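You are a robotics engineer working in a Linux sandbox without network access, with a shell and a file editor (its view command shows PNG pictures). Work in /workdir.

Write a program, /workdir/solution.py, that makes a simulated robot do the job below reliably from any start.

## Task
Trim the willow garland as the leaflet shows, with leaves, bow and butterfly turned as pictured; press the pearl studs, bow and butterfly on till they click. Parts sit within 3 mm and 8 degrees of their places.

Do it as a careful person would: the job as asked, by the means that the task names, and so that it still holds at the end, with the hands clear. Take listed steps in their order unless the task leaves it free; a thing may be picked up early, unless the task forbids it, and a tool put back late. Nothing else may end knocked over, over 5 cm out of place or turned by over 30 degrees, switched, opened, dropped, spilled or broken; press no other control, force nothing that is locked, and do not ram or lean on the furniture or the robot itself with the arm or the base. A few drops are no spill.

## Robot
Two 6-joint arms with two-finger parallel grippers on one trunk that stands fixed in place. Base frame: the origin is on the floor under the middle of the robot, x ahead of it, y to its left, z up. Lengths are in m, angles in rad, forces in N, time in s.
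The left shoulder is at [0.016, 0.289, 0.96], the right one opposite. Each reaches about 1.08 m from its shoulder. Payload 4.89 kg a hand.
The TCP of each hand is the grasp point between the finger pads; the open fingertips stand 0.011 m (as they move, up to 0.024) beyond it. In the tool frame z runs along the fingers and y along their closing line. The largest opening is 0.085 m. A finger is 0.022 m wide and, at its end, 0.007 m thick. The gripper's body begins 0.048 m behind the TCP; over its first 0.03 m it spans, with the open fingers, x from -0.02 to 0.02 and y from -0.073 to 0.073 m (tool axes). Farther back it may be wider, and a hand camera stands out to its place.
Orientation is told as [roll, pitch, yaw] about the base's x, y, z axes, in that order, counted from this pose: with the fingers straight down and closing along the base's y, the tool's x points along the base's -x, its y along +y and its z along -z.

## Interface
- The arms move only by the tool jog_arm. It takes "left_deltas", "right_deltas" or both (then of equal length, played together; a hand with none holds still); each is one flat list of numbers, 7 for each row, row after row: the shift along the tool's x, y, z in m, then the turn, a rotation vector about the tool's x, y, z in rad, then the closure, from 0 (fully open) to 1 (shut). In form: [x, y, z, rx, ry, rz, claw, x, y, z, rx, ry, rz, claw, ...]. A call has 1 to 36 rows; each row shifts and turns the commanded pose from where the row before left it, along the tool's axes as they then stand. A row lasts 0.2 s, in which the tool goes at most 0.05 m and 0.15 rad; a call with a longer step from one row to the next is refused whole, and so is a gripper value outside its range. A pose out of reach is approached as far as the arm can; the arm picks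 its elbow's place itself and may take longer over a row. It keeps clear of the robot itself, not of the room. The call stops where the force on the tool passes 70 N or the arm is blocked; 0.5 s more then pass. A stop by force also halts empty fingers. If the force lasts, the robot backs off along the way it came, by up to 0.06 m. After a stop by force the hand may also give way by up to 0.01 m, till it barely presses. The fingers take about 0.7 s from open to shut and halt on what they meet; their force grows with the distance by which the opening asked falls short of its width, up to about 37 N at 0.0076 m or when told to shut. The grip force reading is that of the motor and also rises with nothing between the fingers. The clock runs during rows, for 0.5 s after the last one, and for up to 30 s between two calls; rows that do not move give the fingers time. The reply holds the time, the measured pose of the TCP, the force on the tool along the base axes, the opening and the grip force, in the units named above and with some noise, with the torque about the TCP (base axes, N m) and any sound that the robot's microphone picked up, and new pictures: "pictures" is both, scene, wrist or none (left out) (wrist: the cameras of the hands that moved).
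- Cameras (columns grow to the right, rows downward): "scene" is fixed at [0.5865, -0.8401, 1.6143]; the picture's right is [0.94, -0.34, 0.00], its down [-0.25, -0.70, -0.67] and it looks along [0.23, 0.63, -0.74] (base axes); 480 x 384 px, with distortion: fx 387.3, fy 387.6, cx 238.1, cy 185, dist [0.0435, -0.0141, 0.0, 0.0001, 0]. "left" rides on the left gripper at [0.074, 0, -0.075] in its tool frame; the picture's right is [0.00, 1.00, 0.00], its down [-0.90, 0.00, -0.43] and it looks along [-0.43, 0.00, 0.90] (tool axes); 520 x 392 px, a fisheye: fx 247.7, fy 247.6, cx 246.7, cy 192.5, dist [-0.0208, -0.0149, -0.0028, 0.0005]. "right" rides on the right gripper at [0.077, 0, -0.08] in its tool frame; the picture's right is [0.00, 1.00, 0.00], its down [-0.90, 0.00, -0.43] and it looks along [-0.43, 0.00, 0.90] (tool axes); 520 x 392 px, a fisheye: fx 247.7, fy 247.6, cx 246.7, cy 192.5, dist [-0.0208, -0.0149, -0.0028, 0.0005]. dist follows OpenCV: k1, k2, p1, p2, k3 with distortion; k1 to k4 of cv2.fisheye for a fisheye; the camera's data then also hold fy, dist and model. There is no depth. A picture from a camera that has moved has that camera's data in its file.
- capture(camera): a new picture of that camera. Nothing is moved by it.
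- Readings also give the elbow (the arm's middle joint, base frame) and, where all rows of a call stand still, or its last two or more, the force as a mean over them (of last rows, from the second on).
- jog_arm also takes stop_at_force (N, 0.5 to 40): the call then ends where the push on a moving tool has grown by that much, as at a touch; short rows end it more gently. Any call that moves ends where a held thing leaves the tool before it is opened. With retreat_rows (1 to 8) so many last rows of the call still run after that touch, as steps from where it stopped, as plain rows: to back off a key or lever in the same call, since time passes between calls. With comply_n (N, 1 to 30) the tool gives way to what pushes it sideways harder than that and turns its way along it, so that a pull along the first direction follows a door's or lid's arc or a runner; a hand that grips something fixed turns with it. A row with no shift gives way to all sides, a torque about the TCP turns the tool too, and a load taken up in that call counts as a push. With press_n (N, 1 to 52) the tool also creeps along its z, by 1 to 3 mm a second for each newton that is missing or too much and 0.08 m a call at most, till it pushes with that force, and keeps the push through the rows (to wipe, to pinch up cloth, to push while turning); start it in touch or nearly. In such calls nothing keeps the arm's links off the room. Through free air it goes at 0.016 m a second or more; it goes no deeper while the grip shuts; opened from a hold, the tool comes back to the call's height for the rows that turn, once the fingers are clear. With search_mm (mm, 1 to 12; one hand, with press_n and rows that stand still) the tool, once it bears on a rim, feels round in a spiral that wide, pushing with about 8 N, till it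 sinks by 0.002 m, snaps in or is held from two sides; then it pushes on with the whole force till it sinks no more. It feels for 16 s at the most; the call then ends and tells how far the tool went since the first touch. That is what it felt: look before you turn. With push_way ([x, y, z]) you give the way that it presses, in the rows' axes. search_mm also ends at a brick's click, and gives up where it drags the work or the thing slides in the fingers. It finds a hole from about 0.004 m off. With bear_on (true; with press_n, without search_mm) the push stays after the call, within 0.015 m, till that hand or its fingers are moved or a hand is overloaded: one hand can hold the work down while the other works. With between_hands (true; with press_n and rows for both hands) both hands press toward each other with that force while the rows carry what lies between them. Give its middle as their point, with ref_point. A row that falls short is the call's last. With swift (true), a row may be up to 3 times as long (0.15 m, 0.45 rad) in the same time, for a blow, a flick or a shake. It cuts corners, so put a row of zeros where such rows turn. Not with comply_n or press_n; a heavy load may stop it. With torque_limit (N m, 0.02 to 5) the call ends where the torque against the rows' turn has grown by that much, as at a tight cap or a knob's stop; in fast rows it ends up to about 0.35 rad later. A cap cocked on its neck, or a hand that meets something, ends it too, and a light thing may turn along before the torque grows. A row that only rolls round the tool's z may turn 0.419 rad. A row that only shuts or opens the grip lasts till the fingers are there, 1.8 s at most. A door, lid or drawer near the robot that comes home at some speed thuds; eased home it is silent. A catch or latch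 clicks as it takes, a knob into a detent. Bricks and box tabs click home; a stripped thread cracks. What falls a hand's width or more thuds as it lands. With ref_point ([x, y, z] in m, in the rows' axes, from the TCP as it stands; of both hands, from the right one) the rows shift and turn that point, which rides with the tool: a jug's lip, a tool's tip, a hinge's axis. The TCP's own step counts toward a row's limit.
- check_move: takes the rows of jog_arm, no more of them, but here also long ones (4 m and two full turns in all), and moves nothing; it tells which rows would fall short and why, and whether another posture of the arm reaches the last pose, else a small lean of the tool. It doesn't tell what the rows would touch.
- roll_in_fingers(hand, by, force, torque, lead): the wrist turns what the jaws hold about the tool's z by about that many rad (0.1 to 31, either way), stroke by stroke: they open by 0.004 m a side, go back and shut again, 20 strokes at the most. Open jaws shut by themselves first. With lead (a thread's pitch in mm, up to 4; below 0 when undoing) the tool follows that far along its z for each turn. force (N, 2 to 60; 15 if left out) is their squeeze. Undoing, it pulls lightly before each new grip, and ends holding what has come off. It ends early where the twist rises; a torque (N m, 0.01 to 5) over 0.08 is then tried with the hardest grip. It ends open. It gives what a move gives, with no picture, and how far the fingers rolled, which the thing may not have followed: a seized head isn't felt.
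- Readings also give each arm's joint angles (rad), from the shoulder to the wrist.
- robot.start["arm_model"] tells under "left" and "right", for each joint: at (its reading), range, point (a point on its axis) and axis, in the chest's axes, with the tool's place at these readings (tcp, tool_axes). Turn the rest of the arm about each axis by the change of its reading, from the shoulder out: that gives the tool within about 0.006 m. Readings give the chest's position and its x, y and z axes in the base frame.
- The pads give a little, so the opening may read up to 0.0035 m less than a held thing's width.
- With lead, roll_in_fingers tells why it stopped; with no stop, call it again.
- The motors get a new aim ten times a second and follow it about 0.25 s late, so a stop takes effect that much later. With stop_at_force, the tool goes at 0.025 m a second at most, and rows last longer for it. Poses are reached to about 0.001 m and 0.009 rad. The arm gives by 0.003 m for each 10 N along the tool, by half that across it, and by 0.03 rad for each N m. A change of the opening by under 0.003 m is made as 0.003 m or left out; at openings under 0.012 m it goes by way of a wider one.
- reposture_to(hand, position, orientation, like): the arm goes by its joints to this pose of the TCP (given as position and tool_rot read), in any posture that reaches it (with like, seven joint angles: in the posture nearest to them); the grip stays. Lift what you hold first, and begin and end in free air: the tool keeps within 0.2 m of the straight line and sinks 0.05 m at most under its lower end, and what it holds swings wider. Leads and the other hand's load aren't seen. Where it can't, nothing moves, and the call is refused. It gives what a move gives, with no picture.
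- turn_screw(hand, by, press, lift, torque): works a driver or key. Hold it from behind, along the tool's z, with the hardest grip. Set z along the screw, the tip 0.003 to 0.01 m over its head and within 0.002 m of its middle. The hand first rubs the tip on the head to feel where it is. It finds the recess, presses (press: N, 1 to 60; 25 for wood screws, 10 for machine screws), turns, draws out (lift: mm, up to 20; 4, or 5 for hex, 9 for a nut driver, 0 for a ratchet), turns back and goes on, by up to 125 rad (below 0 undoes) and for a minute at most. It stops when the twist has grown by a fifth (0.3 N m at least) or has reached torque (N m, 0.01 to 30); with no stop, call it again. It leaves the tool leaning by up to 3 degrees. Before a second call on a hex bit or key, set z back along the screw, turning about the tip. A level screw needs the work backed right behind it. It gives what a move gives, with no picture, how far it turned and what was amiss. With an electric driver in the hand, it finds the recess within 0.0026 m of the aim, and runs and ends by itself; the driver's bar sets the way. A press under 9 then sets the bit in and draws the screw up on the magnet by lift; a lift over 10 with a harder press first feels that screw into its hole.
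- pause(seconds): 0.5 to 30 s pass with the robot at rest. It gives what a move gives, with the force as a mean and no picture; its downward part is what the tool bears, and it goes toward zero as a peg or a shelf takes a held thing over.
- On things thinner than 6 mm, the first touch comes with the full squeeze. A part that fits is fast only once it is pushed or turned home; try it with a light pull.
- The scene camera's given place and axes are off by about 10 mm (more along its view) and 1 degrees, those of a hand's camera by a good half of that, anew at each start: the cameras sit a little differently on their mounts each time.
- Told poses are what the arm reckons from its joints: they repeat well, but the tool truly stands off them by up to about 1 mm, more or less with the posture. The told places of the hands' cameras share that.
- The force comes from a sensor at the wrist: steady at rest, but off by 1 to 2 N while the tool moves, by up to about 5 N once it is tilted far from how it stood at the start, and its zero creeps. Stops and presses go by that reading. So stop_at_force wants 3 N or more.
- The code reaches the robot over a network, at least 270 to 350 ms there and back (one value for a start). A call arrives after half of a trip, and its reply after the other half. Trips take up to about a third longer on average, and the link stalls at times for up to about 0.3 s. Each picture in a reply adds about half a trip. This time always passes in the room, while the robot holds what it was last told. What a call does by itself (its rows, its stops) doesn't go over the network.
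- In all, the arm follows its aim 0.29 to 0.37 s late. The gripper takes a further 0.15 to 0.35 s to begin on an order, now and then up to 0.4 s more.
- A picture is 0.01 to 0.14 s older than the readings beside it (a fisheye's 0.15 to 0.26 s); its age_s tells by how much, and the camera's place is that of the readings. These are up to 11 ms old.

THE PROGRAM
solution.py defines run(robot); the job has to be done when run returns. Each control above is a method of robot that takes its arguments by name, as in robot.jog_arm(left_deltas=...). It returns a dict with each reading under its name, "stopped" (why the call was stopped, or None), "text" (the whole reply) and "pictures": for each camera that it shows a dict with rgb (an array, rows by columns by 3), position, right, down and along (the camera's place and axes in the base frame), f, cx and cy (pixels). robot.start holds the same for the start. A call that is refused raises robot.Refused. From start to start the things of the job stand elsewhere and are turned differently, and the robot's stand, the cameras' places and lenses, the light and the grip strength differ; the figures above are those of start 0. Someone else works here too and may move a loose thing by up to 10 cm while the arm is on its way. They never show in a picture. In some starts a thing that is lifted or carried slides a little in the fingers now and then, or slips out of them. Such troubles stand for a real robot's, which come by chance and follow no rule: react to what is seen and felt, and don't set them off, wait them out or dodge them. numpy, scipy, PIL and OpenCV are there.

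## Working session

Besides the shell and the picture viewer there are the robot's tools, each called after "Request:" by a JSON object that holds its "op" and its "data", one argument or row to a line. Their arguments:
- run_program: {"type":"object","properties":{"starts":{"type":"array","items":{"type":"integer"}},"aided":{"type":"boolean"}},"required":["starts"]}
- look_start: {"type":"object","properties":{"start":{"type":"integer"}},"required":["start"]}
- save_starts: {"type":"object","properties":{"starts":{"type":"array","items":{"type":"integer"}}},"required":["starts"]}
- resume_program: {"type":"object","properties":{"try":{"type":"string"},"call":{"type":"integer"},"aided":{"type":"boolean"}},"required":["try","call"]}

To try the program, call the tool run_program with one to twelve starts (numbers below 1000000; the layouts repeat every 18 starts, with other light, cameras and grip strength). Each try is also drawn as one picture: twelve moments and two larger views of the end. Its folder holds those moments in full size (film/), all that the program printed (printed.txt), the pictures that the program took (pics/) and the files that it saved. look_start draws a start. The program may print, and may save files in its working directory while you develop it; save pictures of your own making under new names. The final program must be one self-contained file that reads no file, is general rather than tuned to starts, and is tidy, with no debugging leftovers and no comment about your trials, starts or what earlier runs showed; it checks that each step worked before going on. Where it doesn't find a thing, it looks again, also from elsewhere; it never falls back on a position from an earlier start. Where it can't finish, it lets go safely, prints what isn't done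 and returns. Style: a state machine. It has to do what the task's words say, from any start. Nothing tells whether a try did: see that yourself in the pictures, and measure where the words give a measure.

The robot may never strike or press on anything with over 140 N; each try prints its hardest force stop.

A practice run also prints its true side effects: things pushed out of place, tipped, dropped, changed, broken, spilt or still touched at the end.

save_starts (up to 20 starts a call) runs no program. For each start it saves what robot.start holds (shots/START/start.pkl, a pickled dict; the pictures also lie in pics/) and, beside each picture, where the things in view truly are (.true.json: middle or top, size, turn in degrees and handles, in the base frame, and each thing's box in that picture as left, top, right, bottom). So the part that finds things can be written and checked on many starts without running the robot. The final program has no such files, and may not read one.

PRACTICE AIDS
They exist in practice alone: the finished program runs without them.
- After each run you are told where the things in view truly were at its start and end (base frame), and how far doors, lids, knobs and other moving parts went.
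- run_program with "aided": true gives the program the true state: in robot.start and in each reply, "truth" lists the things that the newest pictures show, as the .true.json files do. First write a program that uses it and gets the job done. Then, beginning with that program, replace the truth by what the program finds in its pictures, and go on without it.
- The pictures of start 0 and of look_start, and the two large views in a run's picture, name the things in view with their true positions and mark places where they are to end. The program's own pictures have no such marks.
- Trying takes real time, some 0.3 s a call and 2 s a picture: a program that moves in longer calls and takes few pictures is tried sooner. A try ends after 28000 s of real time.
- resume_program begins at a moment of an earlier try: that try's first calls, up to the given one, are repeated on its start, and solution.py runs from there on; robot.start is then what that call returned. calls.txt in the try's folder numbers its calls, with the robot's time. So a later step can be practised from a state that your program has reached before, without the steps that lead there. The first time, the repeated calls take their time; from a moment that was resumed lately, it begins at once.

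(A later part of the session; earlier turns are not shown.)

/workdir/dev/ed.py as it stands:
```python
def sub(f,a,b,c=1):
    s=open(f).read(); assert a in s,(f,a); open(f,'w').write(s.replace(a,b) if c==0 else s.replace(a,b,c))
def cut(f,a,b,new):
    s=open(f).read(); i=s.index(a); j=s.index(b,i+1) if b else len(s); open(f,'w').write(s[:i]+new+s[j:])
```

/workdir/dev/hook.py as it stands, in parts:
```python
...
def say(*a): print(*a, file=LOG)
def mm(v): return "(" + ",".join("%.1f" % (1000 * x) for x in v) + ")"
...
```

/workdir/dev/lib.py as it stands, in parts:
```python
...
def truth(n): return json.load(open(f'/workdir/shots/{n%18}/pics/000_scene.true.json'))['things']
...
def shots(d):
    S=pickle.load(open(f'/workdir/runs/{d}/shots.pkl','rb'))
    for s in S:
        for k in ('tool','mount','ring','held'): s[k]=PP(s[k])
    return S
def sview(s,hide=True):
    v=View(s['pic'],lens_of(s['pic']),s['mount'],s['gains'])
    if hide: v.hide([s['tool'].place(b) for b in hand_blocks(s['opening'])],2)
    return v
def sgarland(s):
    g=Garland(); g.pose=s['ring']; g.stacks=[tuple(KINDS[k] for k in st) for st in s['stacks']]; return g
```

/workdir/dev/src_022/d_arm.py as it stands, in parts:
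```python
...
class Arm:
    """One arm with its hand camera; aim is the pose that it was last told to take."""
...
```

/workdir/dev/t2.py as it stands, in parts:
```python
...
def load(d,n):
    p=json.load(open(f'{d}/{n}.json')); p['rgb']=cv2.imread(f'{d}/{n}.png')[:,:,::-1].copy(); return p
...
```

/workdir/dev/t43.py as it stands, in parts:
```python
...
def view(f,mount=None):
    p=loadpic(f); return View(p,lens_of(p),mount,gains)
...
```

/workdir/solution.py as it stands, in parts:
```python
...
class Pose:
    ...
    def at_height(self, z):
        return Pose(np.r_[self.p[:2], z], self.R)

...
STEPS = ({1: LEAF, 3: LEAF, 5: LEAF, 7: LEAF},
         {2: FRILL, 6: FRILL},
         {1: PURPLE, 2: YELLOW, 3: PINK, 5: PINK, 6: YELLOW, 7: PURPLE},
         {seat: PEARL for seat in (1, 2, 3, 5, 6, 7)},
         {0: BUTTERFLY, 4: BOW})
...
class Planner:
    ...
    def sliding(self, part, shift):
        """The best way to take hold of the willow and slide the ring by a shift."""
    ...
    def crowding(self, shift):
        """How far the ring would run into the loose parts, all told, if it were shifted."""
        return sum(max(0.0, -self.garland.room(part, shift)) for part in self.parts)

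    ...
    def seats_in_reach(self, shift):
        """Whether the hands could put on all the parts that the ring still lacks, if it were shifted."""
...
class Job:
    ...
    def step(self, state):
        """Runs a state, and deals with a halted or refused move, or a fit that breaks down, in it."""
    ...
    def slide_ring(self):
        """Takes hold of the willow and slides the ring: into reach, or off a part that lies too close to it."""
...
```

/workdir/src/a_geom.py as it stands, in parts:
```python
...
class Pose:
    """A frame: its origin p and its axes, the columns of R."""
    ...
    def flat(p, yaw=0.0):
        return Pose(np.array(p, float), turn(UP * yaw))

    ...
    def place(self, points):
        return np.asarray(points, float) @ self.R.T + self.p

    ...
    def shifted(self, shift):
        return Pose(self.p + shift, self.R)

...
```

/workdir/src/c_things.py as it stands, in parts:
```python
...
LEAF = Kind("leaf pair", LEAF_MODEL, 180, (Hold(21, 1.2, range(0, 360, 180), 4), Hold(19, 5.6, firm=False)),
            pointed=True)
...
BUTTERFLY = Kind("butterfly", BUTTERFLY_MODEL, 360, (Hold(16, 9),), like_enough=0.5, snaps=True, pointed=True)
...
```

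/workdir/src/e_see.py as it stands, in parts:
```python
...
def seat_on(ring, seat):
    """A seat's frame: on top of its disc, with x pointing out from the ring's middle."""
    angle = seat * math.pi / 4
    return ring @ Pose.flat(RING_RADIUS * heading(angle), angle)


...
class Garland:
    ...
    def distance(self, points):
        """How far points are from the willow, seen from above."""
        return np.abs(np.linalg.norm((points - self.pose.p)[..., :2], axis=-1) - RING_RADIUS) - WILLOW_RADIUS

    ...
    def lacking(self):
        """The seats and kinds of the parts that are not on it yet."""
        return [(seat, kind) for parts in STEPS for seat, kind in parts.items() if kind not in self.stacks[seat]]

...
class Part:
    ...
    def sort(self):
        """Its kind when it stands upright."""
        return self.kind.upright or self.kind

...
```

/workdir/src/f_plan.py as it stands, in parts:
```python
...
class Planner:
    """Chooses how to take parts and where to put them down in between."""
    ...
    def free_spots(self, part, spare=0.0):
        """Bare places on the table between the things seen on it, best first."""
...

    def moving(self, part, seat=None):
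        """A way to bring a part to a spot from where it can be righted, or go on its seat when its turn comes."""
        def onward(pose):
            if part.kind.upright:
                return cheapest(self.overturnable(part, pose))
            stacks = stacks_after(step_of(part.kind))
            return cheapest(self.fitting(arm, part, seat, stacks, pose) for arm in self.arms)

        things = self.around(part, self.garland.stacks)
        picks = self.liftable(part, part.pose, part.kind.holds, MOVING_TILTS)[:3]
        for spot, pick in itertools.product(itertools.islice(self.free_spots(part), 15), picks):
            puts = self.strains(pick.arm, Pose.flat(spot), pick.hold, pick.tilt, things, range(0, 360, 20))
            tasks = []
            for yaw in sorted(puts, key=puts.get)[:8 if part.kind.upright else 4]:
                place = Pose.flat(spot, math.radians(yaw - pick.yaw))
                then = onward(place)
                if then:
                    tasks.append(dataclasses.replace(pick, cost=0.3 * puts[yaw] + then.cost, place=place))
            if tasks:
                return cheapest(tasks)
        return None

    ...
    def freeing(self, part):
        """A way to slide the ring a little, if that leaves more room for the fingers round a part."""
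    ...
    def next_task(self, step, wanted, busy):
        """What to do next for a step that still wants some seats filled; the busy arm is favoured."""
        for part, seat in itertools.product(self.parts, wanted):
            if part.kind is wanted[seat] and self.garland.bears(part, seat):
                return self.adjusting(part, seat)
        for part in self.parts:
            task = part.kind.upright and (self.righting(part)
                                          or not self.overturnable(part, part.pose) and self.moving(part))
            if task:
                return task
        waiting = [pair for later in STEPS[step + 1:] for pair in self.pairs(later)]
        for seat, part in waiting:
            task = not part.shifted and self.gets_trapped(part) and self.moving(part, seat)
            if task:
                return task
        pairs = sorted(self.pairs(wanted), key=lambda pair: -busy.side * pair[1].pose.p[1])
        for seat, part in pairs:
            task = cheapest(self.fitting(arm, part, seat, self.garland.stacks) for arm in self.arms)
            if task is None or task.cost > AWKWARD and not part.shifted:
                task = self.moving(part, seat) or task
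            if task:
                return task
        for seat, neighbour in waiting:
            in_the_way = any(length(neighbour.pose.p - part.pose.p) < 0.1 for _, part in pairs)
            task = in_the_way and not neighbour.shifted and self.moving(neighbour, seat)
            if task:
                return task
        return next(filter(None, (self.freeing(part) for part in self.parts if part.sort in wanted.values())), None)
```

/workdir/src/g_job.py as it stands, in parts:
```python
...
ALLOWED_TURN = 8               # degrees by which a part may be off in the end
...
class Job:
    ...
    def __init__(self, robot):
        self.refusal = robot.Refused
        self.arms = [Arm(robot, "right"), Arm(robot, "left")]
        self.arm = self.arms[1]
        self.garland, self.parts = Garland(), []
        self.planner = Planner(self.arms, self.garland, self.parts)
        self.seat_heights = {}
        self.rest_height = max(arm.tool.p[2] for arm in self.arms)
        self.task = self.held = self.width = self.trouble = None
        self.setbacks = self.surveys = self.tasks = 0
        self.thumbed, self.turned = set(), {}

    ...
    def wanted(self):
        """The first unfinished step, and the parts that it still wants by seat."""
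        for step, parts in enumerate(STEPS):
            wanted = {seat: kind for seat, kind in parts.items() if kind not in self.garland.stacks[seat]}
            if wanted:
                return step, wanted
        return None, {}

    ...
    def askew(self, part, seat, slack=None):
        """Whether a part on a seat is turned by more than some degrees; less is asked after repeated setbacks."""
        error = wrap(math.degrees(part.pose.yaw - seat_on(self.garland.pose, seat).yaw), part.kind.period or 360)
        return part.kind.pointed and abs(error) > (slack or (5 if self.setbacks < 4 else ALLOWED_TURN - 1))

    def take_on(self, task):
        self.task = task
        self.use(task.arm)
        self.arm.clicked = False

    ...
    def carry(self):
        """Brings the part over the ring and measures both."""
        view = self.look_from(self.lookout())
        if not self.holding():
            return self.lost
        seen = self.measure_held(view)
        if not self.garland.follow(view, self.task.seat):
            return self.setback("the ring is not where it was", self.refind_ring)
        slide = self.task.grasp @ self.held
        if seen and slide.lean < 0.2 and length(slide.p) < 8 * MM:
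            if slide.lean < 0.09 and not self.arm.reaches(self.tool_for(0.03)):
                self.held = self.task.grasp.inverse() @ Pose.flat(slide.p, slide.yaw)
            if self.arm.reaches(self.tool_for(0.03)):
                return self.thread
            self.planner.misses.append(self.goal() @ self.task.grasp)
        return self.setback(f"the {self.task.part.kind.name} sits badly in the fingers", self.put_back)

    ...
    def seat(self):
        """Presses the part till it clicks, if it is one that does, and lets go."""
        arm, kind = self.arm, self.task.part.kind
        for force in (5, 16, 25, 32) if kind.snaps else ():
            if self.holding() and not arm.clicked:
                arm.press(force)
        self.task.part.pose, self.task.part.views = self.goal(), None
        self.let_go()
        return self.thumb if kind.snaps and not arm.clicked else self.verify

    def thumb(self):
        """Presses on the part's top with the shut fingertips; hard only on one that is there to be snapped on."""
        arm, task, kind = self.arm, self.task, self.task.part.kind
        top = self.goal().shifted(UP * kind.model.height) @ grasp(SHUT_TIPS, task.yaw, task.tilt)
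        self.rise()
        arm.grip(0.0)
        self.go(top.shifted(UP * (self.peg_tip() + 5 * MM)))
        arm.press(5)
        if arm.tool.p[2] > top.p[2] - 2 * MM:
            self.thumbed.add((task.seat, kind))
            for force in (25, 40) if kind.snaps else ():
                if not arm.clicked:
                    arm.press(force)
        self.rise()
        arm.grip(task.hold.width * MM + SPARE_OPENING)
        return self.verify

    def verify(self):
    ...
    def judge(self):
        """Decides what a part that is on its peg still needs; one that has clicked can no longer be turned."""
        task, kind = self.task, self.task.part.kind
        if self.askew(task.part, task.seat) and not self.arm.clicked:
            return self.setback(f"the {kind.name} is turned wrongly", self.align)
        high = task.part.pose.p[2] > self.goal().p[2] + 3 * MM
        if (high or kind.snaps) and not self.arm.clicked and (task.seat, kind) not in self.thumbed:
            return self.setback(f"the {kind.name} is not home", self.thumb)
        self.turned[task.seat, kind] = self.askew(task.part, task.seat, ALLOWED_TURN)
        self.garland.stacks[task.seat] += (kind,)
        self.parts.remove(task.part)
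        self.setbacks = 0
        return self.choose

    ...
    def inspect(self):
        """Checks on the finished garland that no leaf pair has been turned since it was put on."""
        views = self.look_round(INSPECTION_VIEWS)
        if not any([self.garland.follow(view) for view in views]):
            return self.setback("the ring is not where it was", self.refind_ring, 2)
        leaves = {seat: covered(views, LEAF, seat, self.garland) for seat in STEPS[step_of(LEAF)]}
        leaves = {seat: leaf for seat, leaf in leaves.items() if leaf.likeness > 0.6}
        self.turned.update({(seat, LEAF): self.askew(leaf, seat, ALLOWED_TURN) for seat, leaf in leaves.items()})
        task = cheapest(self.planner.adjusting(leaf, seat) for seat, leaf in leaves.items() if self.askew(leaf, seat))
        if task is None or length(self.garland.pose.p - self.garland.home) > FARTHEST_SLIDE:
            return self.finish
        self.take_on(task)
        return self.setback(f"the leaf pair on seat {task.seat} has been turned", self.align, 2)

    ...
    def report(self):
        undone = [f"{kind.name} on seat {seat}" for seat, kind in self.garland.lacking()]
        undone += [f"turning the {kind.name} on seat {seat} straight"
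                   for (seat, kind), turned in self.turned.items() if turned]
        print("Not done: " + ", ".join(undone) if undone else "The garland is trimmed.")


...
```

```bash
cd /workdir; cat > dev/x.py <<'EOF'
exec(open('/workdir/dev/ed.py').read())
g="src/g_job.py"; f="src/f_plan.py"
sub(g,"        return self.thumb if kind.snaps and not arm.clicked else self.verify\n","        return self.verify\n")
sub(g,"self.thumbed, self.turned = set(), {}","self.thumbed, self.flaws = set(), {}")
sub(g,"""        self.turned[task.seat, kind] = self.askew(task.part, task.seat, ALLOWED_TURN)
""","""        self.note_flaw(task.part, task.seat, kind.snaps and not self.arm.clicked and "has not clicked")
""")
sub(g,"""        self.turned.update({(seat, LEAF): self.askew(leaf, seat, ALLOWED_TURN) for seat, leaf in leaves.items()})
""","""        for seat, leaf in leaves.items():
            self.note_flaw(leaf, seat)
""")
sub(g,"""    def take_on(self, task):
""","""    def note_flaw(self, part, seat, flaw=None):
        \"\"\"Keeps for the report what is amiss with a part on a seat, if anything.\"\"\"
        self.flaws[seat, part.kind] = "is turned wrongly" if self.askew(part, seat, ALLOWED_TURN) else flaw

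    def take_on(self, task):
""")
cut(g,"        undone = [f\"{kind.name} on seat","        print(\"Not done","""        self.flaws.update(dict.fromkeys(self.garland.lacking(), "is missing"))
        undone = [f"the {kind.name} on seat {seat} {flaw}" for (seat, kind), flaw in self.flaws.items() if flaw]
""")
sub(g,"sits badly in the fingers\", self.put_back)","cannot be put on as it is held\", self.put_back)")
sub(f,"    def moving(self, part, seat=None):","    def moving(self, part, seat=None, far=False):")
sub(f,"""        for spot, pick in itertools.product(itertools.islice(self.free_spots(part), 15), picks):
""","""        spots = itertools.islice(self.free_spots(part), *(15, None, 3) if far else (15,))
        for spot, pick in itertools.product(spots, picks):
""")
sub(f,"""        return next(filter(None, (self.freeing(part) for part in self.parts if part.sort in wanted.values())), None)
""","""        last_resorts = itertools.chain((self.moving(part, seat, far=True) for seat, part in pairs),
                                       (self.freeing(part) for part in self.parts if part.sort in wanted.values()))
        return next(filter(None, last_resorts), None)
""")
EOF
python dev/x.py
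cat > dev/t53.py <<'EOF'
exec(open('/workdir/dev/lib.py').read())
S=shots('025_start71')
class R: start=pickle.load(open('/workdir/shots/0/start.pkl','rb'))
arms=[Arm(R,'right'),Arm(R,'left')]
g=sgarland(S[163]); g.home=g.pose.p
t=[s['task'] for s in S if s['task']]
parts=[Part(BUTTERFLY,Pose.flat([0.8387,-0.3831,g.table],math.radians(-31)),0.9)]
pl=Planner(arms,g,parts)
pl.table_views=[sview(s) for k,s in enumerate(S[:175]) if s['state'] in('survey','search_near') or s['state']=='calibrate']
pl.table_points=[np.array(x['middle']) for x in truth(71)]+[seat_on(g.pose,k).p for k in range(8)]
for dy,dx in ((0,0),(0.03,0),(-0.03,0.01),(0.06,-0.03)):
    g.pose=S[163]['ring'].shifted(np.array([dx,dy,0]))
    t0=time.time(); k=pl.next_task(4,{0:BUTTERFLY},arms[0]); print(dy,time.time()-t0,k and (k.arm.name,k.cost,k.place and k.place.p,k.seat))
EOF
python dev/t53.py
```

```text
Traceback (most recent call last):
  File "/workdir/dev/t53.py", line 10, in <module>
    pl.table_points=[np.array(x['middle']) for x in truth(71)]+[seat_on(g.pose,k).p for k in range(8)]
                              ~^^^^^^^^^^
KeyError: 'middle'
```

```bash
cd /workdir; python -c "
import json;print(json.load(open('/workdir/shots/17/pics/000_scene.true.json'))['things'][0])"; grep -n "class Part" -A14 src/e_see.py
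```

```text
{'name': 'willow ring', 'centre': [0.816, -0.035, 0.772], 'size': [0.246, 0.246, 0.063], 'yaw': -81.0, 'tilt': 0, 'foot_top_z': [0.74, 0.803], 'box': [161, 154, 265, 231]}
221:class Part:
222-    kind: Kind
223-    pose: Pose
224-    likeness: float = 1.0
225-    shifted: bool = False      # the robot has put it where it is
226-    views: list = None         # for a stray, which does not stand upright on the table: the views of it
227-
228-    @property
229-    def sort(self):
230-        """Its kind when it stands upright."""
231-        return self.kind.upright or self.kind
232-
233-    def matches(self, other, slack=6 * MM):
234-        return self.kind is other.kind and length(self.pose.p - other.pose.p) < slack
235-
```

```bash
cd /workdir; sed -i "s/x\['middle'\]/x['centre']/" dev/t53.py; python dev/t53.py; sed -n 140,465p src/e_see.py
```

```text
0 18.88173532485962 ('right', 1.9471020570749007, array([ 0.785, -0.257,  0.74 ]), None)
0.03 15.36159896850586 ('right', 1.9455953579064416, array([ 0.742, -0.3  ,  0.74 ]), None)
-0.03 19.712610244750977 ('right', 1.8276266701973518, array([ 0.785, -0.248,  0.74 ]), None)
0.06 4.35783052444458 ('right', 1.8423750611787133, array([ 0.755, -0.279,  0.74 ]), None)
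            found = self.sightings(view, ring, 12, exact=False)
            ring, agreed = self.matched(view, ring, found, 2.5, axes=(0, 1, 2, 5))
            if len(agreed) > most:
                best, most = ring, len(agreed)
        return best

    @staticmethod
    def matched(view, ring, found, tolerance, favourite=None, axes=(0, 1, 5)):
        """The ring shifted and turned to fit the sightings, and the seats that agree with it."""
        if len(found) < 2:
            return ring, []
        seats = list(found)
        weights = np.array([[2.0 if seat == favourite else 1.0] for seat in seats])

        def moved(x):
            return ring.moved(x @ np.eye(6)[list(axes)])

        def misses(x):
            return view.project([seat_on(moved(x), seat).p for seat in seats]) - [found[seat] for seat in seats]

        x = np.zeros(len(axes))
        for scale in (3.0, 0.7):
            x = least_squares(lambda x: (weights * misses(x)).ravel(), x, loss="cauchy", f_scale=scale,
                              x_scale=MM).x
        return moved(x), [seat for seat, miss in zip(seats, misses(x)) if length(miss) < tolerance]

    def follow(self, view, favourite=None, without=None):
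        """Measures the ring anew near where it was; tells whether the view showed it."""
        for reach in (12, 32, 60):
            found = self.sightings(view, self.pose, reach)
            found.pop(without, None)
            ring, agreed = self.matched(view, self.pose, found, 1.6, favourite)
            fewest = 2 if length(ring.p - self.pose.p) < 4 * MM else 3
            if len(agreed) >= max(fewest, 0.6 * len(found)):
                self.pose = ring
                return True
        return False


def adjusted(views, sightings, mount, ring):
    """The camera's mount and the ring's pose that best explain the seats' pixels, and the misses left."""
    pixels = np.array([pixel for found in sightings for pixel in found.values()])

    def unpack(x):
        return Pose(x[:3], turn(x[3:6])), ring.moved(np.array([*x[6:9], 0, 0, x[9]]))

    def misses(x):
        new_mount, new_ring = unpack(x)
        seats = np.array([seat_on(new_ring, seat).p for seat in range(8)])
        return np.concatenate([view.lens.project((view.told @ new_mount).local(seats[list(found)]))
                               for view, found in zip(views, sightings)]) - pixels

    x = np.r_[mount.p, turn_vector(mount.R), np.zeros(4)]
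    for scale in (4.0, 0.5):
        x = least_squares(lambda x: np.r_[misses(x).ravel(), 10 * x[:6]], x, loss="cauchy", f_scale=scale,
                          x_scale=MM).x
    return *unpack(x), np.linalg.norm(misses(x), axis=1)


def calibrated(garland, views):
    """A hand camera's true mount and the ring's pose from views all round it; None if they disagree."""
    mount, ring, sightings = Pose.flat([0, 0, 0]), garland.pose, []
    for view in views:
        view.camera = view.told
        start = garland.discover(view)
        sightings.append(garland.sightings(view, start, 5, exact=False) if start else {})
    for reach in (20, 8, 4, None):
        if sum(map(len, sightings)) < 5:
            return None
        mount, ring, misses = adjusted(views, sightings, mount, ring)
        for view in views:
            view.camera = view.told @ mount
        if reach:
            sightings = [garland.sightings(view, ring, reach, exact=reach < 5) for view in views]
    enough = sum(len(found) >= 3 for found in sightings) >= 4
    return (mount, ring) if enough and np.percentile(misses, 80) < 1.0 else None


# ---------------------------------------------------------------- loose parts

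@dataclass(eq=False)
class Part:
    kind: Kind
    pose: Pose
    likeness: float = 1.0
    shifted: bool = False      # the robot has put it where it is
    views: list = None         # for a stray, which does not stand upright on the table: the views of it

    @property
    def sort(self):
        """Its kind when it stands upright."""
        return self.kind.upright or self.kind

    def matches(self, other, slack=6 * MM):
        return self.kind is other.kind and length(self.pose.p - other.pose.p) < slack


class Plan:
    """A view redrawn from straight above, as if everything lay at one height."""
    STEP = 1.5 * MM

    def __init__(self, view, height):
        reach = 1.3 * (view.camera.p[2] - height)
        axis = np.arange(-reach, reach, self.STEP)
        x, y = np.meshgrid(view.camera.p[0] + axis, view.camera.p[1] + axis)
        self.points = np.dstack([x, y, np.full(x.shape, height)])
        self.pixels = view.project(self.points).astype(np.float32)
        self.shown = view.shows(self.points, 3) & (np.hypot(*np.meshgrid(axis, axis)) < reach)

    def redraw(self, image):
        return cv2.remap(image, self.pixels, None, cv2.INTER_LINEAR, borderMode=cv2.BORDER_REPLICATE)

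    def spots(self, evidence, radius):
        """The places where a patch of about that radius stands out."""
        evidence, size = self.redraw(evidence), round(2.2 * radius / self.STEP) | 1
        evidence = cv2.blur(evidence, (3, 3))
        evidence = cv2.morphologyEx(evidence, cv2.MORPH_TOPHAT, np.ones((size, size), np.uint8)) * self.shown
        evidence = cv2.blur(cv2.blur(np.minimum(evidence, 1), (size // 2 | 1,) * 2), (size // 2 | 1,) * 2)
        peaks = (evidence == cv2.dilate(evidence, np.ones((size, size), np.uint8))) & (evidence > 0.14)
        return self.points[peaks & self.shown]


def measured(views, kind, pose, axes=(0, 1, 5)):
    """The part with its pose fitted along some axes; its likeness is that of the poorest view."""
    axes = [axis for axis in axes if kind.period or axis != 5]
    pose, patches = fit(views, kind.model, pose, AXES[axes], blurs=(1.2, 0.0))
    return Part(kind, pose, min(patch.likeness(pose) for patch in patches))


def yaws_of(kind):
    return np.radians(np.linspace(0, kind.period, max(kind.period // 10, 5) if kind.period else 1, endpoint=False))


def pixel_reach(view, point, slack):
    return math.ceil(slack * view.lens.focal[0] / length(point - view.camera.p))


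def recognised(view, kind, near, slack, least=None):
    """The upright part that a view shows within slack of a pose, with the yaw nearest to the pose's; or None."""
    likeness, pose = max((seek(view, kind.model, Pose.flat(near.p, near.yaw + yaw), pixel_reach(view, near.p, slack))
                          for yaw in yaws_of(kind)), key=lambda found: found[0])
    if likeness < 0.45:
        return None
    part = measured([view], kind, pose)
    if kind.period:
        part.pose = Pose.flat(part.pose.p, near.yaw + wrap(part.pose.yaw - near.yaw, math.radians(kind.period)))
    clear = view.shows(part.pose.place(kind.model.hull * [0.6, 0.6, 1])).mean() > 0.85
    return part if clear and part.likeness > (least or kind.like_enough) else None


def in_hand(view, kind, tool, expected):
    """A held part, which may have slid along the pads or turned between them."""
    closing = tool.R[:, 1]
    along = unit(np.cross(closing, UP))
    twists = [np.r_[SHIFT * way, 0, 0, 0] for way in (along, closing, UP)] + [np.r_[0, 0, 0, TURN * closing], AXES[5]]
    if kind is PEARL:
        patch = Patch(view, kind.model, expected, margin=20)
        poses = {slide: expected.shifted(along * slide * MM) for slide in np.arange(-28, 29) / 4}
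        return max((Part(kind, pose, 0.1 + patch.outline_share(pose) - 0.02 * abs(slide))
                    for slide, pose in poses.items()), key=lambda part: part.likeness)
    best = None
    for pitch, spin in ((0.0, 0.0), (0.15, 0.0), (-0.15, 0.0), (0.0, 0.2), (0.0, -0.2)):
        start = expected.moved(np.r_[0, 0, 0, pitch * closing + spin * UP])
        pose, patches = fit([view], kind.model, seek(view, kind.model, start, 14)[1], twists,
                            slack=(50, 5, 20, 50, 50), blurs=(2.5, 1.2, 0.0))
        part = Part(kind, pose, patches[0].likeness(pose))
        if best is None or part.likeness > best.likeness:
            best = part
        as_expected = length(expected.twist_to(best.pose) * [1, 1, 0, 0.03, 0.03, 0]) < 1.2 * MM
        if best.likeness > (0.6 if as_expected else 0.9):
            break
    slid = np.abs(expected.twist_to(best.pose)[:5] / [2.2 * MM, 2.2 * MM, 2.2 * MM, 0.03, 0.03]).max() > 1
    return best if slid else measured([view], kind, Pose.flat(expected.p, best.pose.yaw))


def covered(views, kind, seat, garland):
    """A part that lies under others on its seat, with its yaw measured by what sticks out."""
    place = garland.place_for(kind, seat)
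    others = bodies_of([*garland.things(garland.stacks, seat), *garland.over(kind, seat)])
    views = [view.without(others, 1) for view in views]
    patches = [Patch(view, kind.model, place) for view in views]
    start = max((Pose.flat(place.p, place.yaw + wrap(yaw, math.radians(kind.period))) for yaw in yaws_of(kind)),
                key=lambda pose: sum(patch.likeness(pose) for patch in patches))
    return measured(views, kind, start, (5,))


def parts_in(view, kinds, garland):
    """The parts of some kinds that seem to stand on the table in a view."""
    plan, parts = Plan(view, garland.table + 6 * MM), []
    for kind, look in ((kind, look) for kind in kinds for look in kind.looks):
        for x, y, _ in plan.spots(view.tinted(look.model.tint), kind.model.radius):
            point = np.array([x, y, garland.table])
            if garland.distance(point) < -5 * MM:
                continue
            found = recognised(view, look, Pose.flat(point), 0.6 * kind.model.radius + 6 * MM)
            part = found and dataclasses.replace(found, kind=kind)
            if part and garland.distance(part.pose.p) > 0 and not any(map(part.matches, parts)):
                parts.append(part)
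    return parts


def standing(views, kinds, garland):
    """The upright parts on which two views agree, best first."""
    sightings, parts = [part for view in views for part in parts_in(view, kinds, garland)], []
    for part in sorted(sightings, key=lambda part: -part.likeness):
        twins = sorted(twin.likeness for twin in sightings if part.matches(twin))
        if len(twins) > 1 and not any(part.matches(other, 12 * MM) for other in parts):
            parts.append(Part(part.kind, part.pose, twins[-2]))
    return sorted(parts, key=lambda part: -part.likeness)


# ---------------------------------------------------------------- strays

def hints(views, kind, garland, known):
    """Where the views agree that something other than the known things (pose, model) has a kind's tint."""
    model, heights = kind.model, garland.table + np.arange(6, 76, 4) * MM
    others, rays = bodies_of((pose, thing) for pose, thing in known if thing is model), []
    for view in views:
        evidence = view.tinted(model.tint) * ~view.without(others, 1).hidden
        for spot in Plan(view, heights[0]).spots(evidence, model.radius):
            rays.append((view, np.array([view.meet(view.project(spot), height) for height in heights])))
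    crossings = []
    for (one, first), (other, second) in itertools.combinations(rays, 2):
        gaps = np.linalg.norm(first - second, axis=1)
        point = (first + second)[gaps.argmin()] / 2
        propped = point[2] < garland.table + 0.025 or garland.distance(point) < 0.035
        if one is not other and propped and gaps.min() < 2 * MM + 0.15 * model.radius:
            crossings.append(point)
    points = []
    for point in sorted(crossings, key=lambda point: -promise(views, kind, point)):
        if all(length((point - other)[:2]) > model.radius for other in points):
            points.append(point)
    return points


def promise(views, kind, point):
    """How well the tint round a point fills a disc of the part's size, and no more, over the best views."""
    rim = kind.model.radius * np.array([heading(k * math.pi / 12) for k in range(24)])
    fills = [0.0, 0.0]
    for view in views:
        points = point + np.multiply.outer([0.15, 0.35, 0.55, 0.75, 1.5], rim)
        if view.shows(points[:4]).all():
            u, v = np.moveaxis(view.project(points).astype(np.float32), -1, 0)
            tint = cv2.remap(view.tinted(kind.model.tint), u, v, cv2.INTER_LINEAR).clip(0, 1)
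            fills.append(tint[:4].mean() - 0.5 * tint[4].mean())
    return sum(sorted(fills)[-3:])


def crossing(views, points, weights):
    """The point nearest to the lines from the views' cameras through some points."""
    normal, target = 1e-3 * np.eye(3), 1e-3 * np.mean(points, axis=0)
    for view, point, weight in zip(views, points, weights):
        sight = unit(point - view.camera.p)
        across = weight * (np.eye(3) - np.outer(sight, sight))
        normal, target = normal + across, target + across @ point
    return np.linalg.solve(normal, target)


def lies(views, kind, middle, leans, slack):
    """Poses that a part may have near a point, each with its likeness over the views; best first."""
    rated = []
    for lean, yaw in itertools.product(leans, yaws_of(kind)):
        R = turn(lean) @ turn(UP * yaw)
        pose = Pose(middle - R[:, 2] * kind.model.height / 2, R)
        found = [seek(view, kind.model, pose, pixel_reach(view, middle, slack)) for view in views]
        scores = np.clip([likeness for likeness, _ in found], 0, 1)
        rated.append((scores.mean(), Pose(crossing(views, [pose.p for _, pose in found], scores ** 4), R)))
    return sorted(rated, key=lambda entry: -entry[0])


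def best_fit(views, kind, starts, axes):
    """The part that fits the views best, from some start poses; its likeness is the mean over the views."""
    twists, parts = AXES[[axis for axis in axes if kind.period or axis != 5]], []
    for start in starts:
        pose, patches = fit(views, kind.model, start, twists, blurs=(2.0, 1.0, 0.0))
        parts.append(Part(kind, pose, np.mean([patch.likeness(pose) for patch in patches])))
    return max(parts, key=lambda part: part.likeness)


def lying_at(views, kind, point, table):
    """A part of a kind near a point, flat on the table or else propped up anyhow; or None."""
    roughly = kind.looks[-1]
    level = lies(views, roughly, point, [np.zeros(3)], 0.6 * kind.model.radius + 3 * MM)
    if level[0][0] < 0.35:
        return None
    part = best_fit(views, kind, [pose.at_height(table) for _, pose in level[:2]], (0, 1, 5))
    if part.likeness < 0.93 and (kind.shows_in_shade or point[2] > table + WILLOW_RADIUS):
        leans = [lean * heading(k * math.pi / 3) for lean in (0.3, 0.65) for k in range(6)]
        leaning = lies(views, roughly, level[0][1].p + UP * kind.model.height / 2, leans, 4 * MM)
        propped = best_fit(views, kind, [pose for _, pose in level[:1] + leaning[:2]], range(6))
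        raised = propped.pose.lean > 0.06 or propped.pose.p[2] > table + 2 * MM
        if raised and propped.likeness > part.likeness + 0.04:
            part, propped.views = propped, views
    if kind.upright:
        part.views = views
    return part


def stray_at(views, kind, point, garland):
    """The part of a kind, upright or fallen, that best explains what the views show at a point; or None."""
    if point[2] < garland.table + WILLOW_RADIUS and garland.distance(point) > 0:
        views = map(garland.hidden_in, views)
    views = [view for view in views if view.shows(point, 12)]
    views = sorted(views, key=lambda view: length(view.camera.p - point))[:4]
    ways = (kind, *(fallen for fallen in FALLEN if fallen.upright is kind)) if len(views) > 1 else ()

    def merit(part):
        inner = [Patch(view, part.kind.model, part.pose).inner_likeness(part.pose) for view in views]
        return part.likeness + (0.5 * np.mean(inner) if kind.shows_in_shade else 0.0)

    best = max(filter(None, (lying_at(views, way, point, garland.table) for way in ways)), key=merit, default=None)
    return best if best and best.likeness > kind.like_enough - 0.05 else None


def sought(views, kind, garland, parts, count):
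    """Up to count parts of a kind, however they lie, that are neither on the ring nor among the known parts."""
    known = [*garland.things(garland.stacks), *((part.pose, part.kind.model) for part in parts)]
    places, found = [pose.p for pose, model in known if model is kind.model], []
    for point in hints(views, kind, garland, known)[:count + 4]:
        part = stray_at(views, kind, point, garland)
        if part and all(length(part.pose.p - place) > 9 * MM for place in places):
            found.append(part)
            places.append(part.pose.p)
        if sum(part.likeness > kind.like_enough + 0.12 for part in found) >= count:
            break
    return found
```

```bash
cd /workdir; grep -h -o '\[\(butterfly\|bow\) [0-9.]* ([-0-9.,]*) z[-0-9]* lean[0-9]*' runs/0*/trace.txt | sort | awk '{print $1,$2,$4,$5}' | uniq -c | tr '\n' ';'; echo; grep -n "def vivid_orange" -B22 -A14 src/b_fit.py src/a_geom.py | cut -d- -f3- | cut -c1-130
```

```text
      1 [bow 0.69 z27 lean46;      1 [bow 0.77 z0 lean0;      1 [bow 0.77 z31 lean51;      1 [bow 0.80 z0 lean0;      7 [bow 0.81 z0 lean0;      1 [bow 0.86 z13 lean23;      1 [bow 0.86 z31 lean56;      1 [bow 0.87 z29 lean60;      1 [bow 0.88 z29 lean56;      1 [bow 0.88 z31 lean58;      1 [bow 0.89 z13 lean23;      1 [bow 0.92 z34 lean1;      5 [bow 0.95 z0 lean0;      1 [bow 0.96 z0 lean0;      1 [butterfly 0.48 z30 lean24;      1 [butterfly 0.51 z12 lean19;      1 [butterfly 0.53 z13 lean18;      1 [butterfly 0.59 z0 lean0;      1 [butterfly 0.63 z0 lean0;      1 [butterfly 0.66 z0 lean0;      1 [butterfly 0.75 z0 lean0;      1 [butterfly 0.78 z0 lean0;      1 [butterfly 0.78 z13 lean37;      1 [butterfly 0.79 z0 lean0;      1 [butterfly 0.81 z13 lean38;      2 [butterfly 0.81 z13 lean37;      4 [butterfly 0.82 z13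 lean38;      1 [butterfly 0.82 z14 lean38;      1 [butterfly 0.82 z14 lean37;      1 [butterfly 0.82 z13 lean37;      1 [butterfly 0.82 z12 lean37;      1 [butterfly 0.83 z13 lean38;      1 [butterfly 0.83 z14 lean38;      1 [butterfly 0.83 z13 lean38;      1 [butterfly 0.83 z13 lean39;      5 [butterfly 0.83 z14 lean38;      1 [butterfly 0.83 z13 lean38;      1 [butterfly 0.83 z14 lean38;      3 [butterfly 0.84 z13 lean38;      1 [butterfly 0.84 z14 lean38;      1 [butterfly 0.84 z11 lean27;      1 [butterfly 0.85 z0 lean0;      2 [butterfly 0.85 z13 lean38;      5 [butterfly 0.87 z0 lean0;      2 [butterfly 0.88 z0 lean0;      3 [butterfly 0.90 z0 lean0;      2 [butterfly 0.91 z0 lean0;     13 [butterfly 0.92 z0 lean0;     12 [butterfly 0.93 z0 lean0;      1 [butterfly 0.94 z0 lean0;

    def without(self, bodies, margin):
        """A copy with some bodies hidden."""
        view = copy.copy(self)
        view.hide(bodies, margin)
        return view

    def tinted(self, tint):
        if tint not in self.tints:
            self.tints[tint] = tint(self.rgb)
        return self.tints[tint]


def hue_tint(hue, spread, least):
    """A function that tells from 0 to 1 how far each pixel has a hue (degrees) and a least saturation."""
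    def tint(rgb):
        h, s, v = cv2.split(cv2.cvtColor(rgb, cv2.COLOR_RGB2HSV))
        return (np.clip(3 - 3 * np.abs(wrap(h - hue, 360)) / spread, 0, 1)
                * np.clip((s - least) / 0.1, 0, 1) * np.clip((v - 20) / 20, 0, 1))
    return tint


src/a_geom.py:203:def vivid_orange(rgb):
    """Full on orange paint, and weak on the dull brown of willow, which has the same hue."""
    return hue_tint(20, 16, 0.42)(rgb) * np.clip((rgb[..., 0] - rgb[..., 2]) / 120, 0, 1)


def paleness(rgb):
    """From 0 where a pixel is coloured or dark to 1 where it is white or light grey."""
    _, s, v = cv2.split(cv2.cvtColor(rgb, cv2.COLOR_RGB2HSV))
    return np.clip((0.24 - s) / 0.1, 0, 1) * np.clip((v - 70) / 40, 0, 1)


def lightness(rgb):
    return 120 * np.log(rgb.min(axis=2) / 40 + 1)
```

```bash
cd /workdir; cat > dev/x.py <<'EOF'
exec(open('/workdir/dev/ed.py').read())
sub("src/e_see.py","""    return best if best and best.likeness > kind.like_enough - 0.05 else None
""","""    least = max(kind.like_enough - 0.05, 0.6 if best and garland.distance(best.pose.p) < 0 else 0.0)
    return best if best and best.likeness > least else None
""")
EOF
python dev/x.py
cat > dev/scen8.py <<'EOF'


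import random
PLAN = None
def only_last(self):
    w = {seat: kind for seat, kind in STEPS[4].items() if kind not in self.garland.stacks[seat]}
    return (4, w) if w else (None, {})
def SCENARIO(j, state):
    """The whole job, with the ring slid far sideways behind the program's back."""
    global PLAN, RNG
    name = state.__name__
    if PLAN is None:
        RNG = random.Random(int(abs(j.arms[0].tool.p[0] * 1e5)) + int(j.arms[0].view.rgb.sum()) % 1000)
        PLAN = {RNG.randrange(2, 14)}
    done = sum(map(len, j.garland.stacks))
    if name == "choose" and done in PLAN:
        PLAN.discard(done); g = j.garland; pl = j.planner
        side = 1 if g.pose.p[1] > -0.045 else -1
        C = [np.array([x, side * y, 0.0]) for x in (0.0, 0.015, -0.03, -0.06) for y in (0.1, 0.08)]
        C.sort(key=lambda s: 20 * pl.crowding(s) - 5 * abs(s[1]) - 3 * s[0])
        for s in C:
            t = pl.sliding(j.parts[0], s)
            if t: break
        if not t: say("@@ NOSLIDE"); return j.step(state)
        say("@@ SLIDE", mm(s[:2]), "in reach", pl.seats_in_reach(s), "crowd %.3f" % pl.crowding(s))
        old = g.pose; j.take_on(t); j.slide_ring(); g.pose = old.at_height(g.pose.p[2]); j.setbacks = 0
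        return j.choose
    return j.step(state)
EOF
cat src/*.py dev/hook.py dev/scen8.py > solution.py; python -c "import solution"; rm -rf __pycache__
```

```text
(no output)
```

Request:
{"op": "run_program", "data": {
  "starts": [71,2004,2010,47,2006,2002]
}}

```text
start 71: the program ran to its end; ended at 1102 s after 382 calls; force stops 0; side effects: none; picture: runs/026_start71/film.png
truly, at the start (base frame, m): willow ring middle [0.816, -0.035, 0.772], turned -81.0 degrees; leaf pair middle [0.908, 0.207, 0.745], turned -13.0 degrees; leaf pair middle [0.55, 0.303, 0.745], turned 105.0 degrees; leaf pair middle [0.693, -0.267, 0.745], turned -110.0 degrees; leaf pair middle [0.995, -0.262, 0.745], turned 33.0 degrees; lace frill middle [0.671, 0.331, 0.745], turned -79.0 degrees; lace frill middle [1.052, -0.414, 0.745], turned -170.0 degrees; pink wooden flower middle [0.68, 0.161, 0.745], turned -60.0 degrees; pink wooden flower middle [0.786, -0.321, 0.745], turned -25.0 degrees; yellow wooden flower middle [0.822, -0.223, 0.745], turned -37.0 degrees; yellow wooden flower middle [0.59, 0.149, 0.745], turned -135.0 degrees; purple wooden flower middle [0.943, -0.394, 0.745], turned -135.0 degrees; purple wooden flower middle [0.823, 0.352, 0.745], turned 63.0 degrees; pearl stud middle [0.594, 0.074, 0.749], turned -82.0 degrees; pearl stud middle [0.743, -0.384, 0.749], turned 32.0 degrees; pearl stud middle [0.98, -0.197, 0.749], turned 159.0 degrees
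truly, at the end (base frame, m): willow ring middle [0.821, 0.081, 0.772], turned -83.0 degrees; leaf pair middle [0.886, 0.163, 0.779], turned 52.0 degrees; leaf pair middle [0.738, 0.146, 0.779], turned 142.0 degrees; leaf pair middle [0.756, -0.001, 0.779], turned -129.0 degrees; leaf pair middle [0.903, 0.016, 0.779], turned -39.0 degrees; lace frill middle [0.808, 0.185, 0.779], turned -104.0 degrees; lace frill middle [0.832, -0.023, 0.779], turned -151.0 degrees; pink wooden flower middle [0.739, 0.146, 0.79], turned -98.0 degrees; pink wooden flower middle [0.755, -0.001, 0.79], turned -8.0 degrees; yellow wooden flower middle [0.832, -0.023, 0.79], turned -84.0 degrees; yellow wooden flower middle [0.809, 0.185, 0.79], turned -143.0 degrees; purple wooden flower middle [0.903, 0.015, 0.79], turned -98.0 degrees; purple wooden flower middle [0.886, 0.163, 0.79], turned 51.0 degrees; pearl stud middle [0.739, 0.146, 0.804], turned -80.0 degrees; pearl stud middle [0.755, -0.001, 0.804], turned 64.0 degrees; pearl stud middle [0.903, 0.016, 0.804], turned 170.0 degrees
Setback: the fingers did not come down round the leaf pair
Setback: the ring had to be slid aside
Setback: the ring is not where it was
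Setback: the ring had to be slid aside
The garland is trimmed.

start 2004: the program ran to its end; ended at 974 s after 346 calls; force stops 0; side effects: none; picture: runs/026_start2004/film.png
truly, at the start (base frame, m): willow ring middle [0.804, -0.02, 0.772], turned -90.0 degrees; leaf pair middle [0.868, 0.247, 0.745], turned 47.0 degrees; leaf pair middle [0.598, 0.226, 0.745], turned -84.0 degrees; leaf pair middle [0.689, -0.294, 0.745], turned 108.0 degrees; leaf pair middle [0.741, -0.368, 0.745], turned 54.0 degrees; lace frill middle [0.671, 0.331, 0.745], turned -79.0 degrees; lace frill middle [1.028, -0.393, 0.745], turned -137.0 degrees; pink wooden flower middle [0.816, 0.373, 0.745], turned 92.0 degrees; pink wooden flower middle [0.859, -0.309, 0.745], turned -36.0 degrees; yellow wooden flower middle [0.76, -0.217, 0.745], turned -55.0 degrees; yellow wooden flower middle [0.796, 0.146, 0.745], turned -17.0 degrees; purple wooden flower middle [0.96, -0.282, 0.745], turned -20.0 degrees; purple wooden flower middle [0.673, 0.171, 0.745], turned 167.0 degrees; pearl stud middle [0.594, 0.379, 0.749], turned -151.0 degrees; pearl stud middle [0.761, -0.475, 0.749], turned 69.0 degrees; pearl stud middle [0.956, -0.151, 0.749], turned -112.0 degrees
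truly, at the end (base frame, m): willow ring middle [0.819, 0.075, 0.772], turned -92.0 degrees; leaf pair middle [0.897, 0.146, 0.779], turned 43.0 degrees; leaf pair middle [0.748, 0.152, 0.779], turned -47.0 degrees; leaf pair middle [0.742, 0.004, 0.779], turned -137.0 degrees; leaf pair middle [0.89, -0.002, 0.779], turned -48.0 degrees; lace frill middle [0.823, 0.18, 0.779], turned -92.0 degrees; lace frill middle [0.814, -0.03, 0.779], turned -112.0 degrees; pink wooden flower middle [0.748, 0.152, 0.79], turned 13.0 degrees; pink wooden flower middle [0.742, 0.003, 0.79], turned -17.0 degrees; yellow wooden flower middle [0.815, -0.03, 0.79], turned -93.0 degrees; yellow wooden flower middle [0.823, 0.179, 0.79], turned 28.0 degrees; purple wooden flower middle [0.89, -0.003, 0.79], turned 12.0 degrees; purple wooden flower middle [0.896, 0.146, 0.79], turned 162.0 degrees; pearl stud middle [0.824, 0.18, 0.804], turned -173.0 degrees; pearl stud middle [0.742, 0.004, 0.804], turned 112.0 degrees; pearl stud middle [0.89, -0.002, 0.804], turned -99.0 degrees
Setback: the ring had to be slid aside
Setback: the ring is not where it was
Setback: the pink flower slipped out
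The garland is trimmed.

start 2010: the program ran to its end; ended at 889 s after 323 calls; force stops 0; side effects: none; picture: runs/026_start2010/film.png
truly, at the start (base frame, m): willow ring middle [0.801, -0.093, 0.772], turned -77.0 degrees; leaf pair middle [0.631, 0.063, 0.745], turned -78.0 degrees; leaf pair middle [0.59, 0.188, 0.745], turned -88.0 degrees; leaf pair middle [1.079, -0.477, 0.745], turned -74.0 degrees; leaf pair middle [0.729, -0.435, 0.745], turned -59.0 degrees; lace frill middle [0.704, 0.29, 0.745], turned -102.0 degrees; lace frill middle [0.771, -0.563, 0.745], turned 25.0 degrees; pink wooden flower middle [0.568, 0.303, 0.745], turned -57.0 degrees; pink wooden flower middle [0.689, -0.319, 0.745], turned 62.0 degrees; yellow wooden flower middle [0.909, -0.338, 0.745], turned -56.0 degrees; yellow wooden flower middle [0.959, 0.249, 0.745], turned -46.0 degrees; purple wooden flower middle [1.019, -0.385, 0.745], turned 144.0 degrees; purple wooden flower middle [0.667, 0.145, 0.745], turned -29.0 degrees; pearl stud middle [0.872, 0.255, 0.749], turned 179.0 degrees; pearl stud middle [0.929, -0.484, 0.749], turned -92.0 degrees; pearl stud middle [0.738, -0.37, 0.749], turned 154.0 degrees
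truly, at the end (base frame, m): willow ring middle [0.814, -0.196, 0.772], turned -79.0 degrees; leaf pair middle [0.872, -0.108, 0.779], turned -122.0 degrees; leaf pair middle [0.727, -0.138, 0.779], turned 148.0 degrees; leaf pair middle [0.901, -0.254, 0.779], turned -34.0 degrees; leaf pair middle [0.756, -0.283, 0.779], turned 55.0 degrees; lace frill middle [0.793, -0.093, 0.779], turned -117.0 degrees; lace frill middle [0.834, -0.298, 0.779], turned 60.0 degrees; pink wooden flower middle [0.727, -0.138, 0.79], turned -92.0 degrees; pink wooden flower middle [0.756, -0.283, 0.79], turned 55.0 degrees; yellow wooden flower middle [0.834, -0.298, 0.79], turned -80.0 degrees; yellow wooden flower middle [0.793, -0.093, 0.79], turned -76.0 degrees; purple wooden flower middle [0.901, -0.254, 0.79], turned -154.0 degrees; purple wooden flower middle [0.872, -0.108, 0.79], turned -62.0 degrees; pearl stud middle [0.872, -0.108, 0.804], turned 145.0 degrees; pearl stud middle [0.835, -0.299, 0.804], turned -80.0 degrees; pearl stud middle [0.756, -0.283, 0.804], turned -160.0 degrees
Setback: the ring had to be slid aside
Setback: the ring is not where it was
The garland is trimmed.

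start 47: the program ran to its end; ended at 931 s after 331 calls; force stops 0; side effects: none; picture: runs/026_start47/film.png
truly, at the start (base frame, m): willow ring middle [0.83, -0.059, 0.772], turned -79.0 degrees; leaf pair middle [0.663, 0.149, 0.745], turned 36.0 degrees; leaf pair middle [0.631, 0.228, 0.745], turned -84.0 degrees; leaf pair middle [0.707, -0.283, 0.745], turned -138.0 degrees; leaf pair middle [0.79, -0.431, 0.745], turned -52.0 degrees; lace frill middle [1.013, 0.323, 0.745], turned -40.0 degrees; lace frill middle [0.96, -0.473, 0.745], turned 15.0 degrees; pink wooden flower middle [0.709, 0.097, 0.745], turned -63.0 degrees; pink wooden flower middle [1.057, -0.283, 0.745], turned 43.0 degrees; yellow wooden flower middle [0.775, -0.519, 0.745], turned 62.0 degrees; yellow wooden flower middle [0.734, 0.392, 0.745], turned -150.0 degrees; purple wooden flower middle [0.949, -0.289, 0.745], turned -68.0 degrees; purple wooden flower middle [0.712, 0.29, 0.745], turned 104.0 degrees; pearl stud middle [0.916, 0.224, 0.749], turned 172.0 degrees; pearl stud middle [0.9, -0.349, 0.749], turned -25.0 degrees; pearl stud middle [0.728, -0.333, 0.749], turned -141.0 degrees
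truly, at the end (base frame, m): willow ring middle [0.844, -0.157, 0.772], turned -79.0 degrees; leaf pair middle [0.903, -0.07, 0.779], turned 56.0 degrees; leaf pair middle [0.758, -0.098, 0.779], turned -34.0 degrees; leaf pair middle [0.786, -0.243, 0.779], turned -124.0 degrees; leaf pair middle [0.931, -0.215, 0.779], turned -34.0 degrees; lace frill middle [0.825, -0.054, 0.779], turned -59.0 degrees; lace frill middle [0.864, -0.259, 0.779], turned 33.0 degrees; pink wooden flower middle [0.758, -0.098, 0.79], turned -34.0 degrees; pink wooden flower middle [0.785, -0.244, 0.79], turned -4.0 degrees; yellow wooden flower middle [0.864, -0.259, 0.79], turned 41.0 degrees; yellow wooden flower middle [0.825, -0.054, 0.79], turned 161.0 degrees; purple wooden flower middle [0.931, -0.215, 0.79], turned 26.0 degrees; purple wooden flower middle [0.903, -0.07, 0.79], turned 115.0 degrees; pearl stud middle [0.903, -0.07, 0.804], turned 136.0 degrees; pearl stud middle [0.931, -0.215, 0.804], turned 0.0 degrees; pearl stud middle [0.786, -0.244, 0.804], turned -136.0 degrees
Setback: the ring had to be slid aside
Setback: the ring is not where it was
The garland is trimmed.

start 2006: the program ran to its end; ended at 956 s after 339 calls; force stops 0; side effects: none; picture: runs/026_start2006/film.png
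truly, at the start (base frame, m): willow ring middle [0.801, -0.024, 0.772], turned -81.0 degrees; leaf pair middle [0.63, 0.373, 0.745], turned 48.0 degrees; leaf pair middle [0.59, 0.274, 0.745], turned -80.0 degrees; leaf pair middle [0.695, -0.247, 0.745], turned -84.0 degrees; leaf pair middle [0.736, -0.379, 0.745], turned -85.0 degrees; lace frill middle [0.703, 0.321, 0.745], turned -68.0 degrees; lace frill middle [0.785, -0.497, 0.745], turned 50.0 degrees; pink wooden flower middle [0.667, 0.131, 0.745], turned -80.0 degrees; pink wooden flower middle [0.809, -0.338, 0.745], turned 46.0 degrees; yellow wooden flower middle [1.065, -0.369, 0.745], turned 122.0 degrees; yellow wooden flower middle [0.932, 0.306, 0.745], turned 88.0 degrees; purple wooden flower middle [0.921, -0.228, 0.745], turned 155.0 degrees; purple wooden flower middle [0.683, 0.234, 0.745], turned -32.0 degrees; pearl stud middle [0.898, 0.246, 0.749], turned -76.0 degrees; pearl stud middle [0.722, -0.456, 0.749], turned -10.0 degrees; pearl stud middle [0.88, -0.444, 0.749], turned -43.0 degrees
truly, at the end (base frame, m): willow ring middle [0.817, 0.078, 0.772], turned -82.0 degrees; leaf pair middle [0.88, 0.161, 0.779], turned 53.0 degrees; leaf pair middle [0.734, 0.141, 0.779], turned -37.0 degrees; leaf pair middle [0.754, -0.006, 0.779], turned 53.0 degrees; leaf pair middle [0.901, 0.015, 0.779], turned -37.0 degrees; lace frill middle [0.803, 0.182, 0.779], turned -82.0 degrees; lace frill middle [0.832, -0.026, 0.779], turned 78.0 degrees; pink wooden flower middle [0.734, 0.141, 0.79], turned -97.0 degrees; pink wooden flower middle [0.754, -0.006, 0.79], turned 53.0 degrees; yellow wooden flower middle [0.832, -0.026, 0.79], turned 158.0 degrees; yellow wooden flower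 middle [0.803, 0.182, 0.79], turned 38.0 degrees; purple wooden flower middle [0.901, 0.015, 0.79], turned -157.0 degrees; purple wooden flower middle [0.88, 0.162, 0.79], turned -7.0 degrees; pearl stud middle [0.881, 0.162, 0.804], turned -121.0 degrees; pearl stud middle [0.754, -0.006, 0.804], turned 24.0 degrees; pearl stud middle [0.832, -0.026, 0.804], turned -15.0 degrees
Setback: the fingers did not come down round the leaf pair
Setback: the ring had to be slid aside
Setback: the ring is not where it was
The garland is trimmed.

start 2002: the program ran to its end; ended at 1175 s after 419 calls; force stops 0; side effects: none; picture: runs/026_start2002/film.png
truly, at the start (base frame, m): willow ring middle [0.794, -0.095, 0.772], turned -79.0 degrees; leaf pair middle [0.614, 0.071, 0.745], turned -81.0 degrees; leaf pair middle [0.583, 0.181, 0.745], turned -156.0 degrees; leaf pair middle [0.728, -0.339, 0.745], turned -66.0 degrees; leaf pair middle [0.737, -0.563, 0.745], turned 136.0 degrees; lace frill middle [0.701, 0.258, 0.745], turned -64.0 degrees; lace frill middle [0.79, -0.452, 0.745], turned -82.0 degrees; pink wooden flower middle [0.694, 0.079, 0.745], turned -66.0 degrees; pink wooden flower middle [0.931, -0.301, 0.745], turned 118.0 degrees; yellow wooden flower middle [0.792, -0.278, 0.745], turned -64.0 degrees; yellow wooden flower middle [0.905, 0.335, 0.745], turned -117.0 degrees; purple wooden flower middle [1.045, -0.405, 0.745], turned -63.0 degrees; purple wooden flower middle [0.726, 0.14, 0.745], turned -51.0 degrees; pearl stud middle [0.824, 0.263, 0.749], turned 120.0 degrees; pearl stud middle [0.955, -0.437, 0.749], turned 100.0 degrees; pearl stud middle [1.014, -0.309, 0.749], turned -161.0 degrees
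truly, at the end (base frame, m): willow ring middle [0.83, -0.199, 0.772], turned -83.0 degrees; leaf pair middle [0.894, -0.115, 0.779], turned -127.0 degrees; leaf pair middle [0.747, -0.135, 0.779], turned 142.0 degrees; leaf pair middle [0.913, -0.262, 0.779], turned -34.0 degrees; leaf pair middle [0.766, -0.282, 0.779], turned -128.0 degrees; lace frill middle [0.816, -0.094, 0.779], turned -102.0 degrees; lace frill middle [0.843, -0.302, 0.779], turned -63.0 degrees; pink wooden flower middle [0.747, -0.135, 0.79], turned -96.0 degrees; pink wooden flower middle [0.766, -0.282, 0.79], turned 173.0 degrees; yellow wooden flower middle [0.843, -0.303, 0.79], turned -142.0 degrees; yellow wooden flower middle [0.817, -0.095, 0.79], turned -142.0 degrees; purple wooden flower middle [0.913, -0.262, 0.79], turned 23.0 degrees; purple wooden flower middle [0.894, -0.115, 0.79], turned -66.0 degrees; pearl stud middle [0.894, -0.115, 0.804], turned 92.0 degrees; pearl stud middle [0.844, -0.303, 0.804], turned 107.0 degrees; pearl stud middle [0.913, -0.263, 0.804], turned -167.0 degrees
Setback: the ring had to be slid aside
Setback: the fingers did not come down round the purple flower
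Setback: the ring is not where it was
Setback: the purple flower had to be set straight
Setback: the ring had to be slid aside
Setback: the ring had to be slid aside
Setback: the leaf pair on seat 7 has been turned
Setback: the leaf pair on seat 7 has been turned
The garland is trimmed.
```

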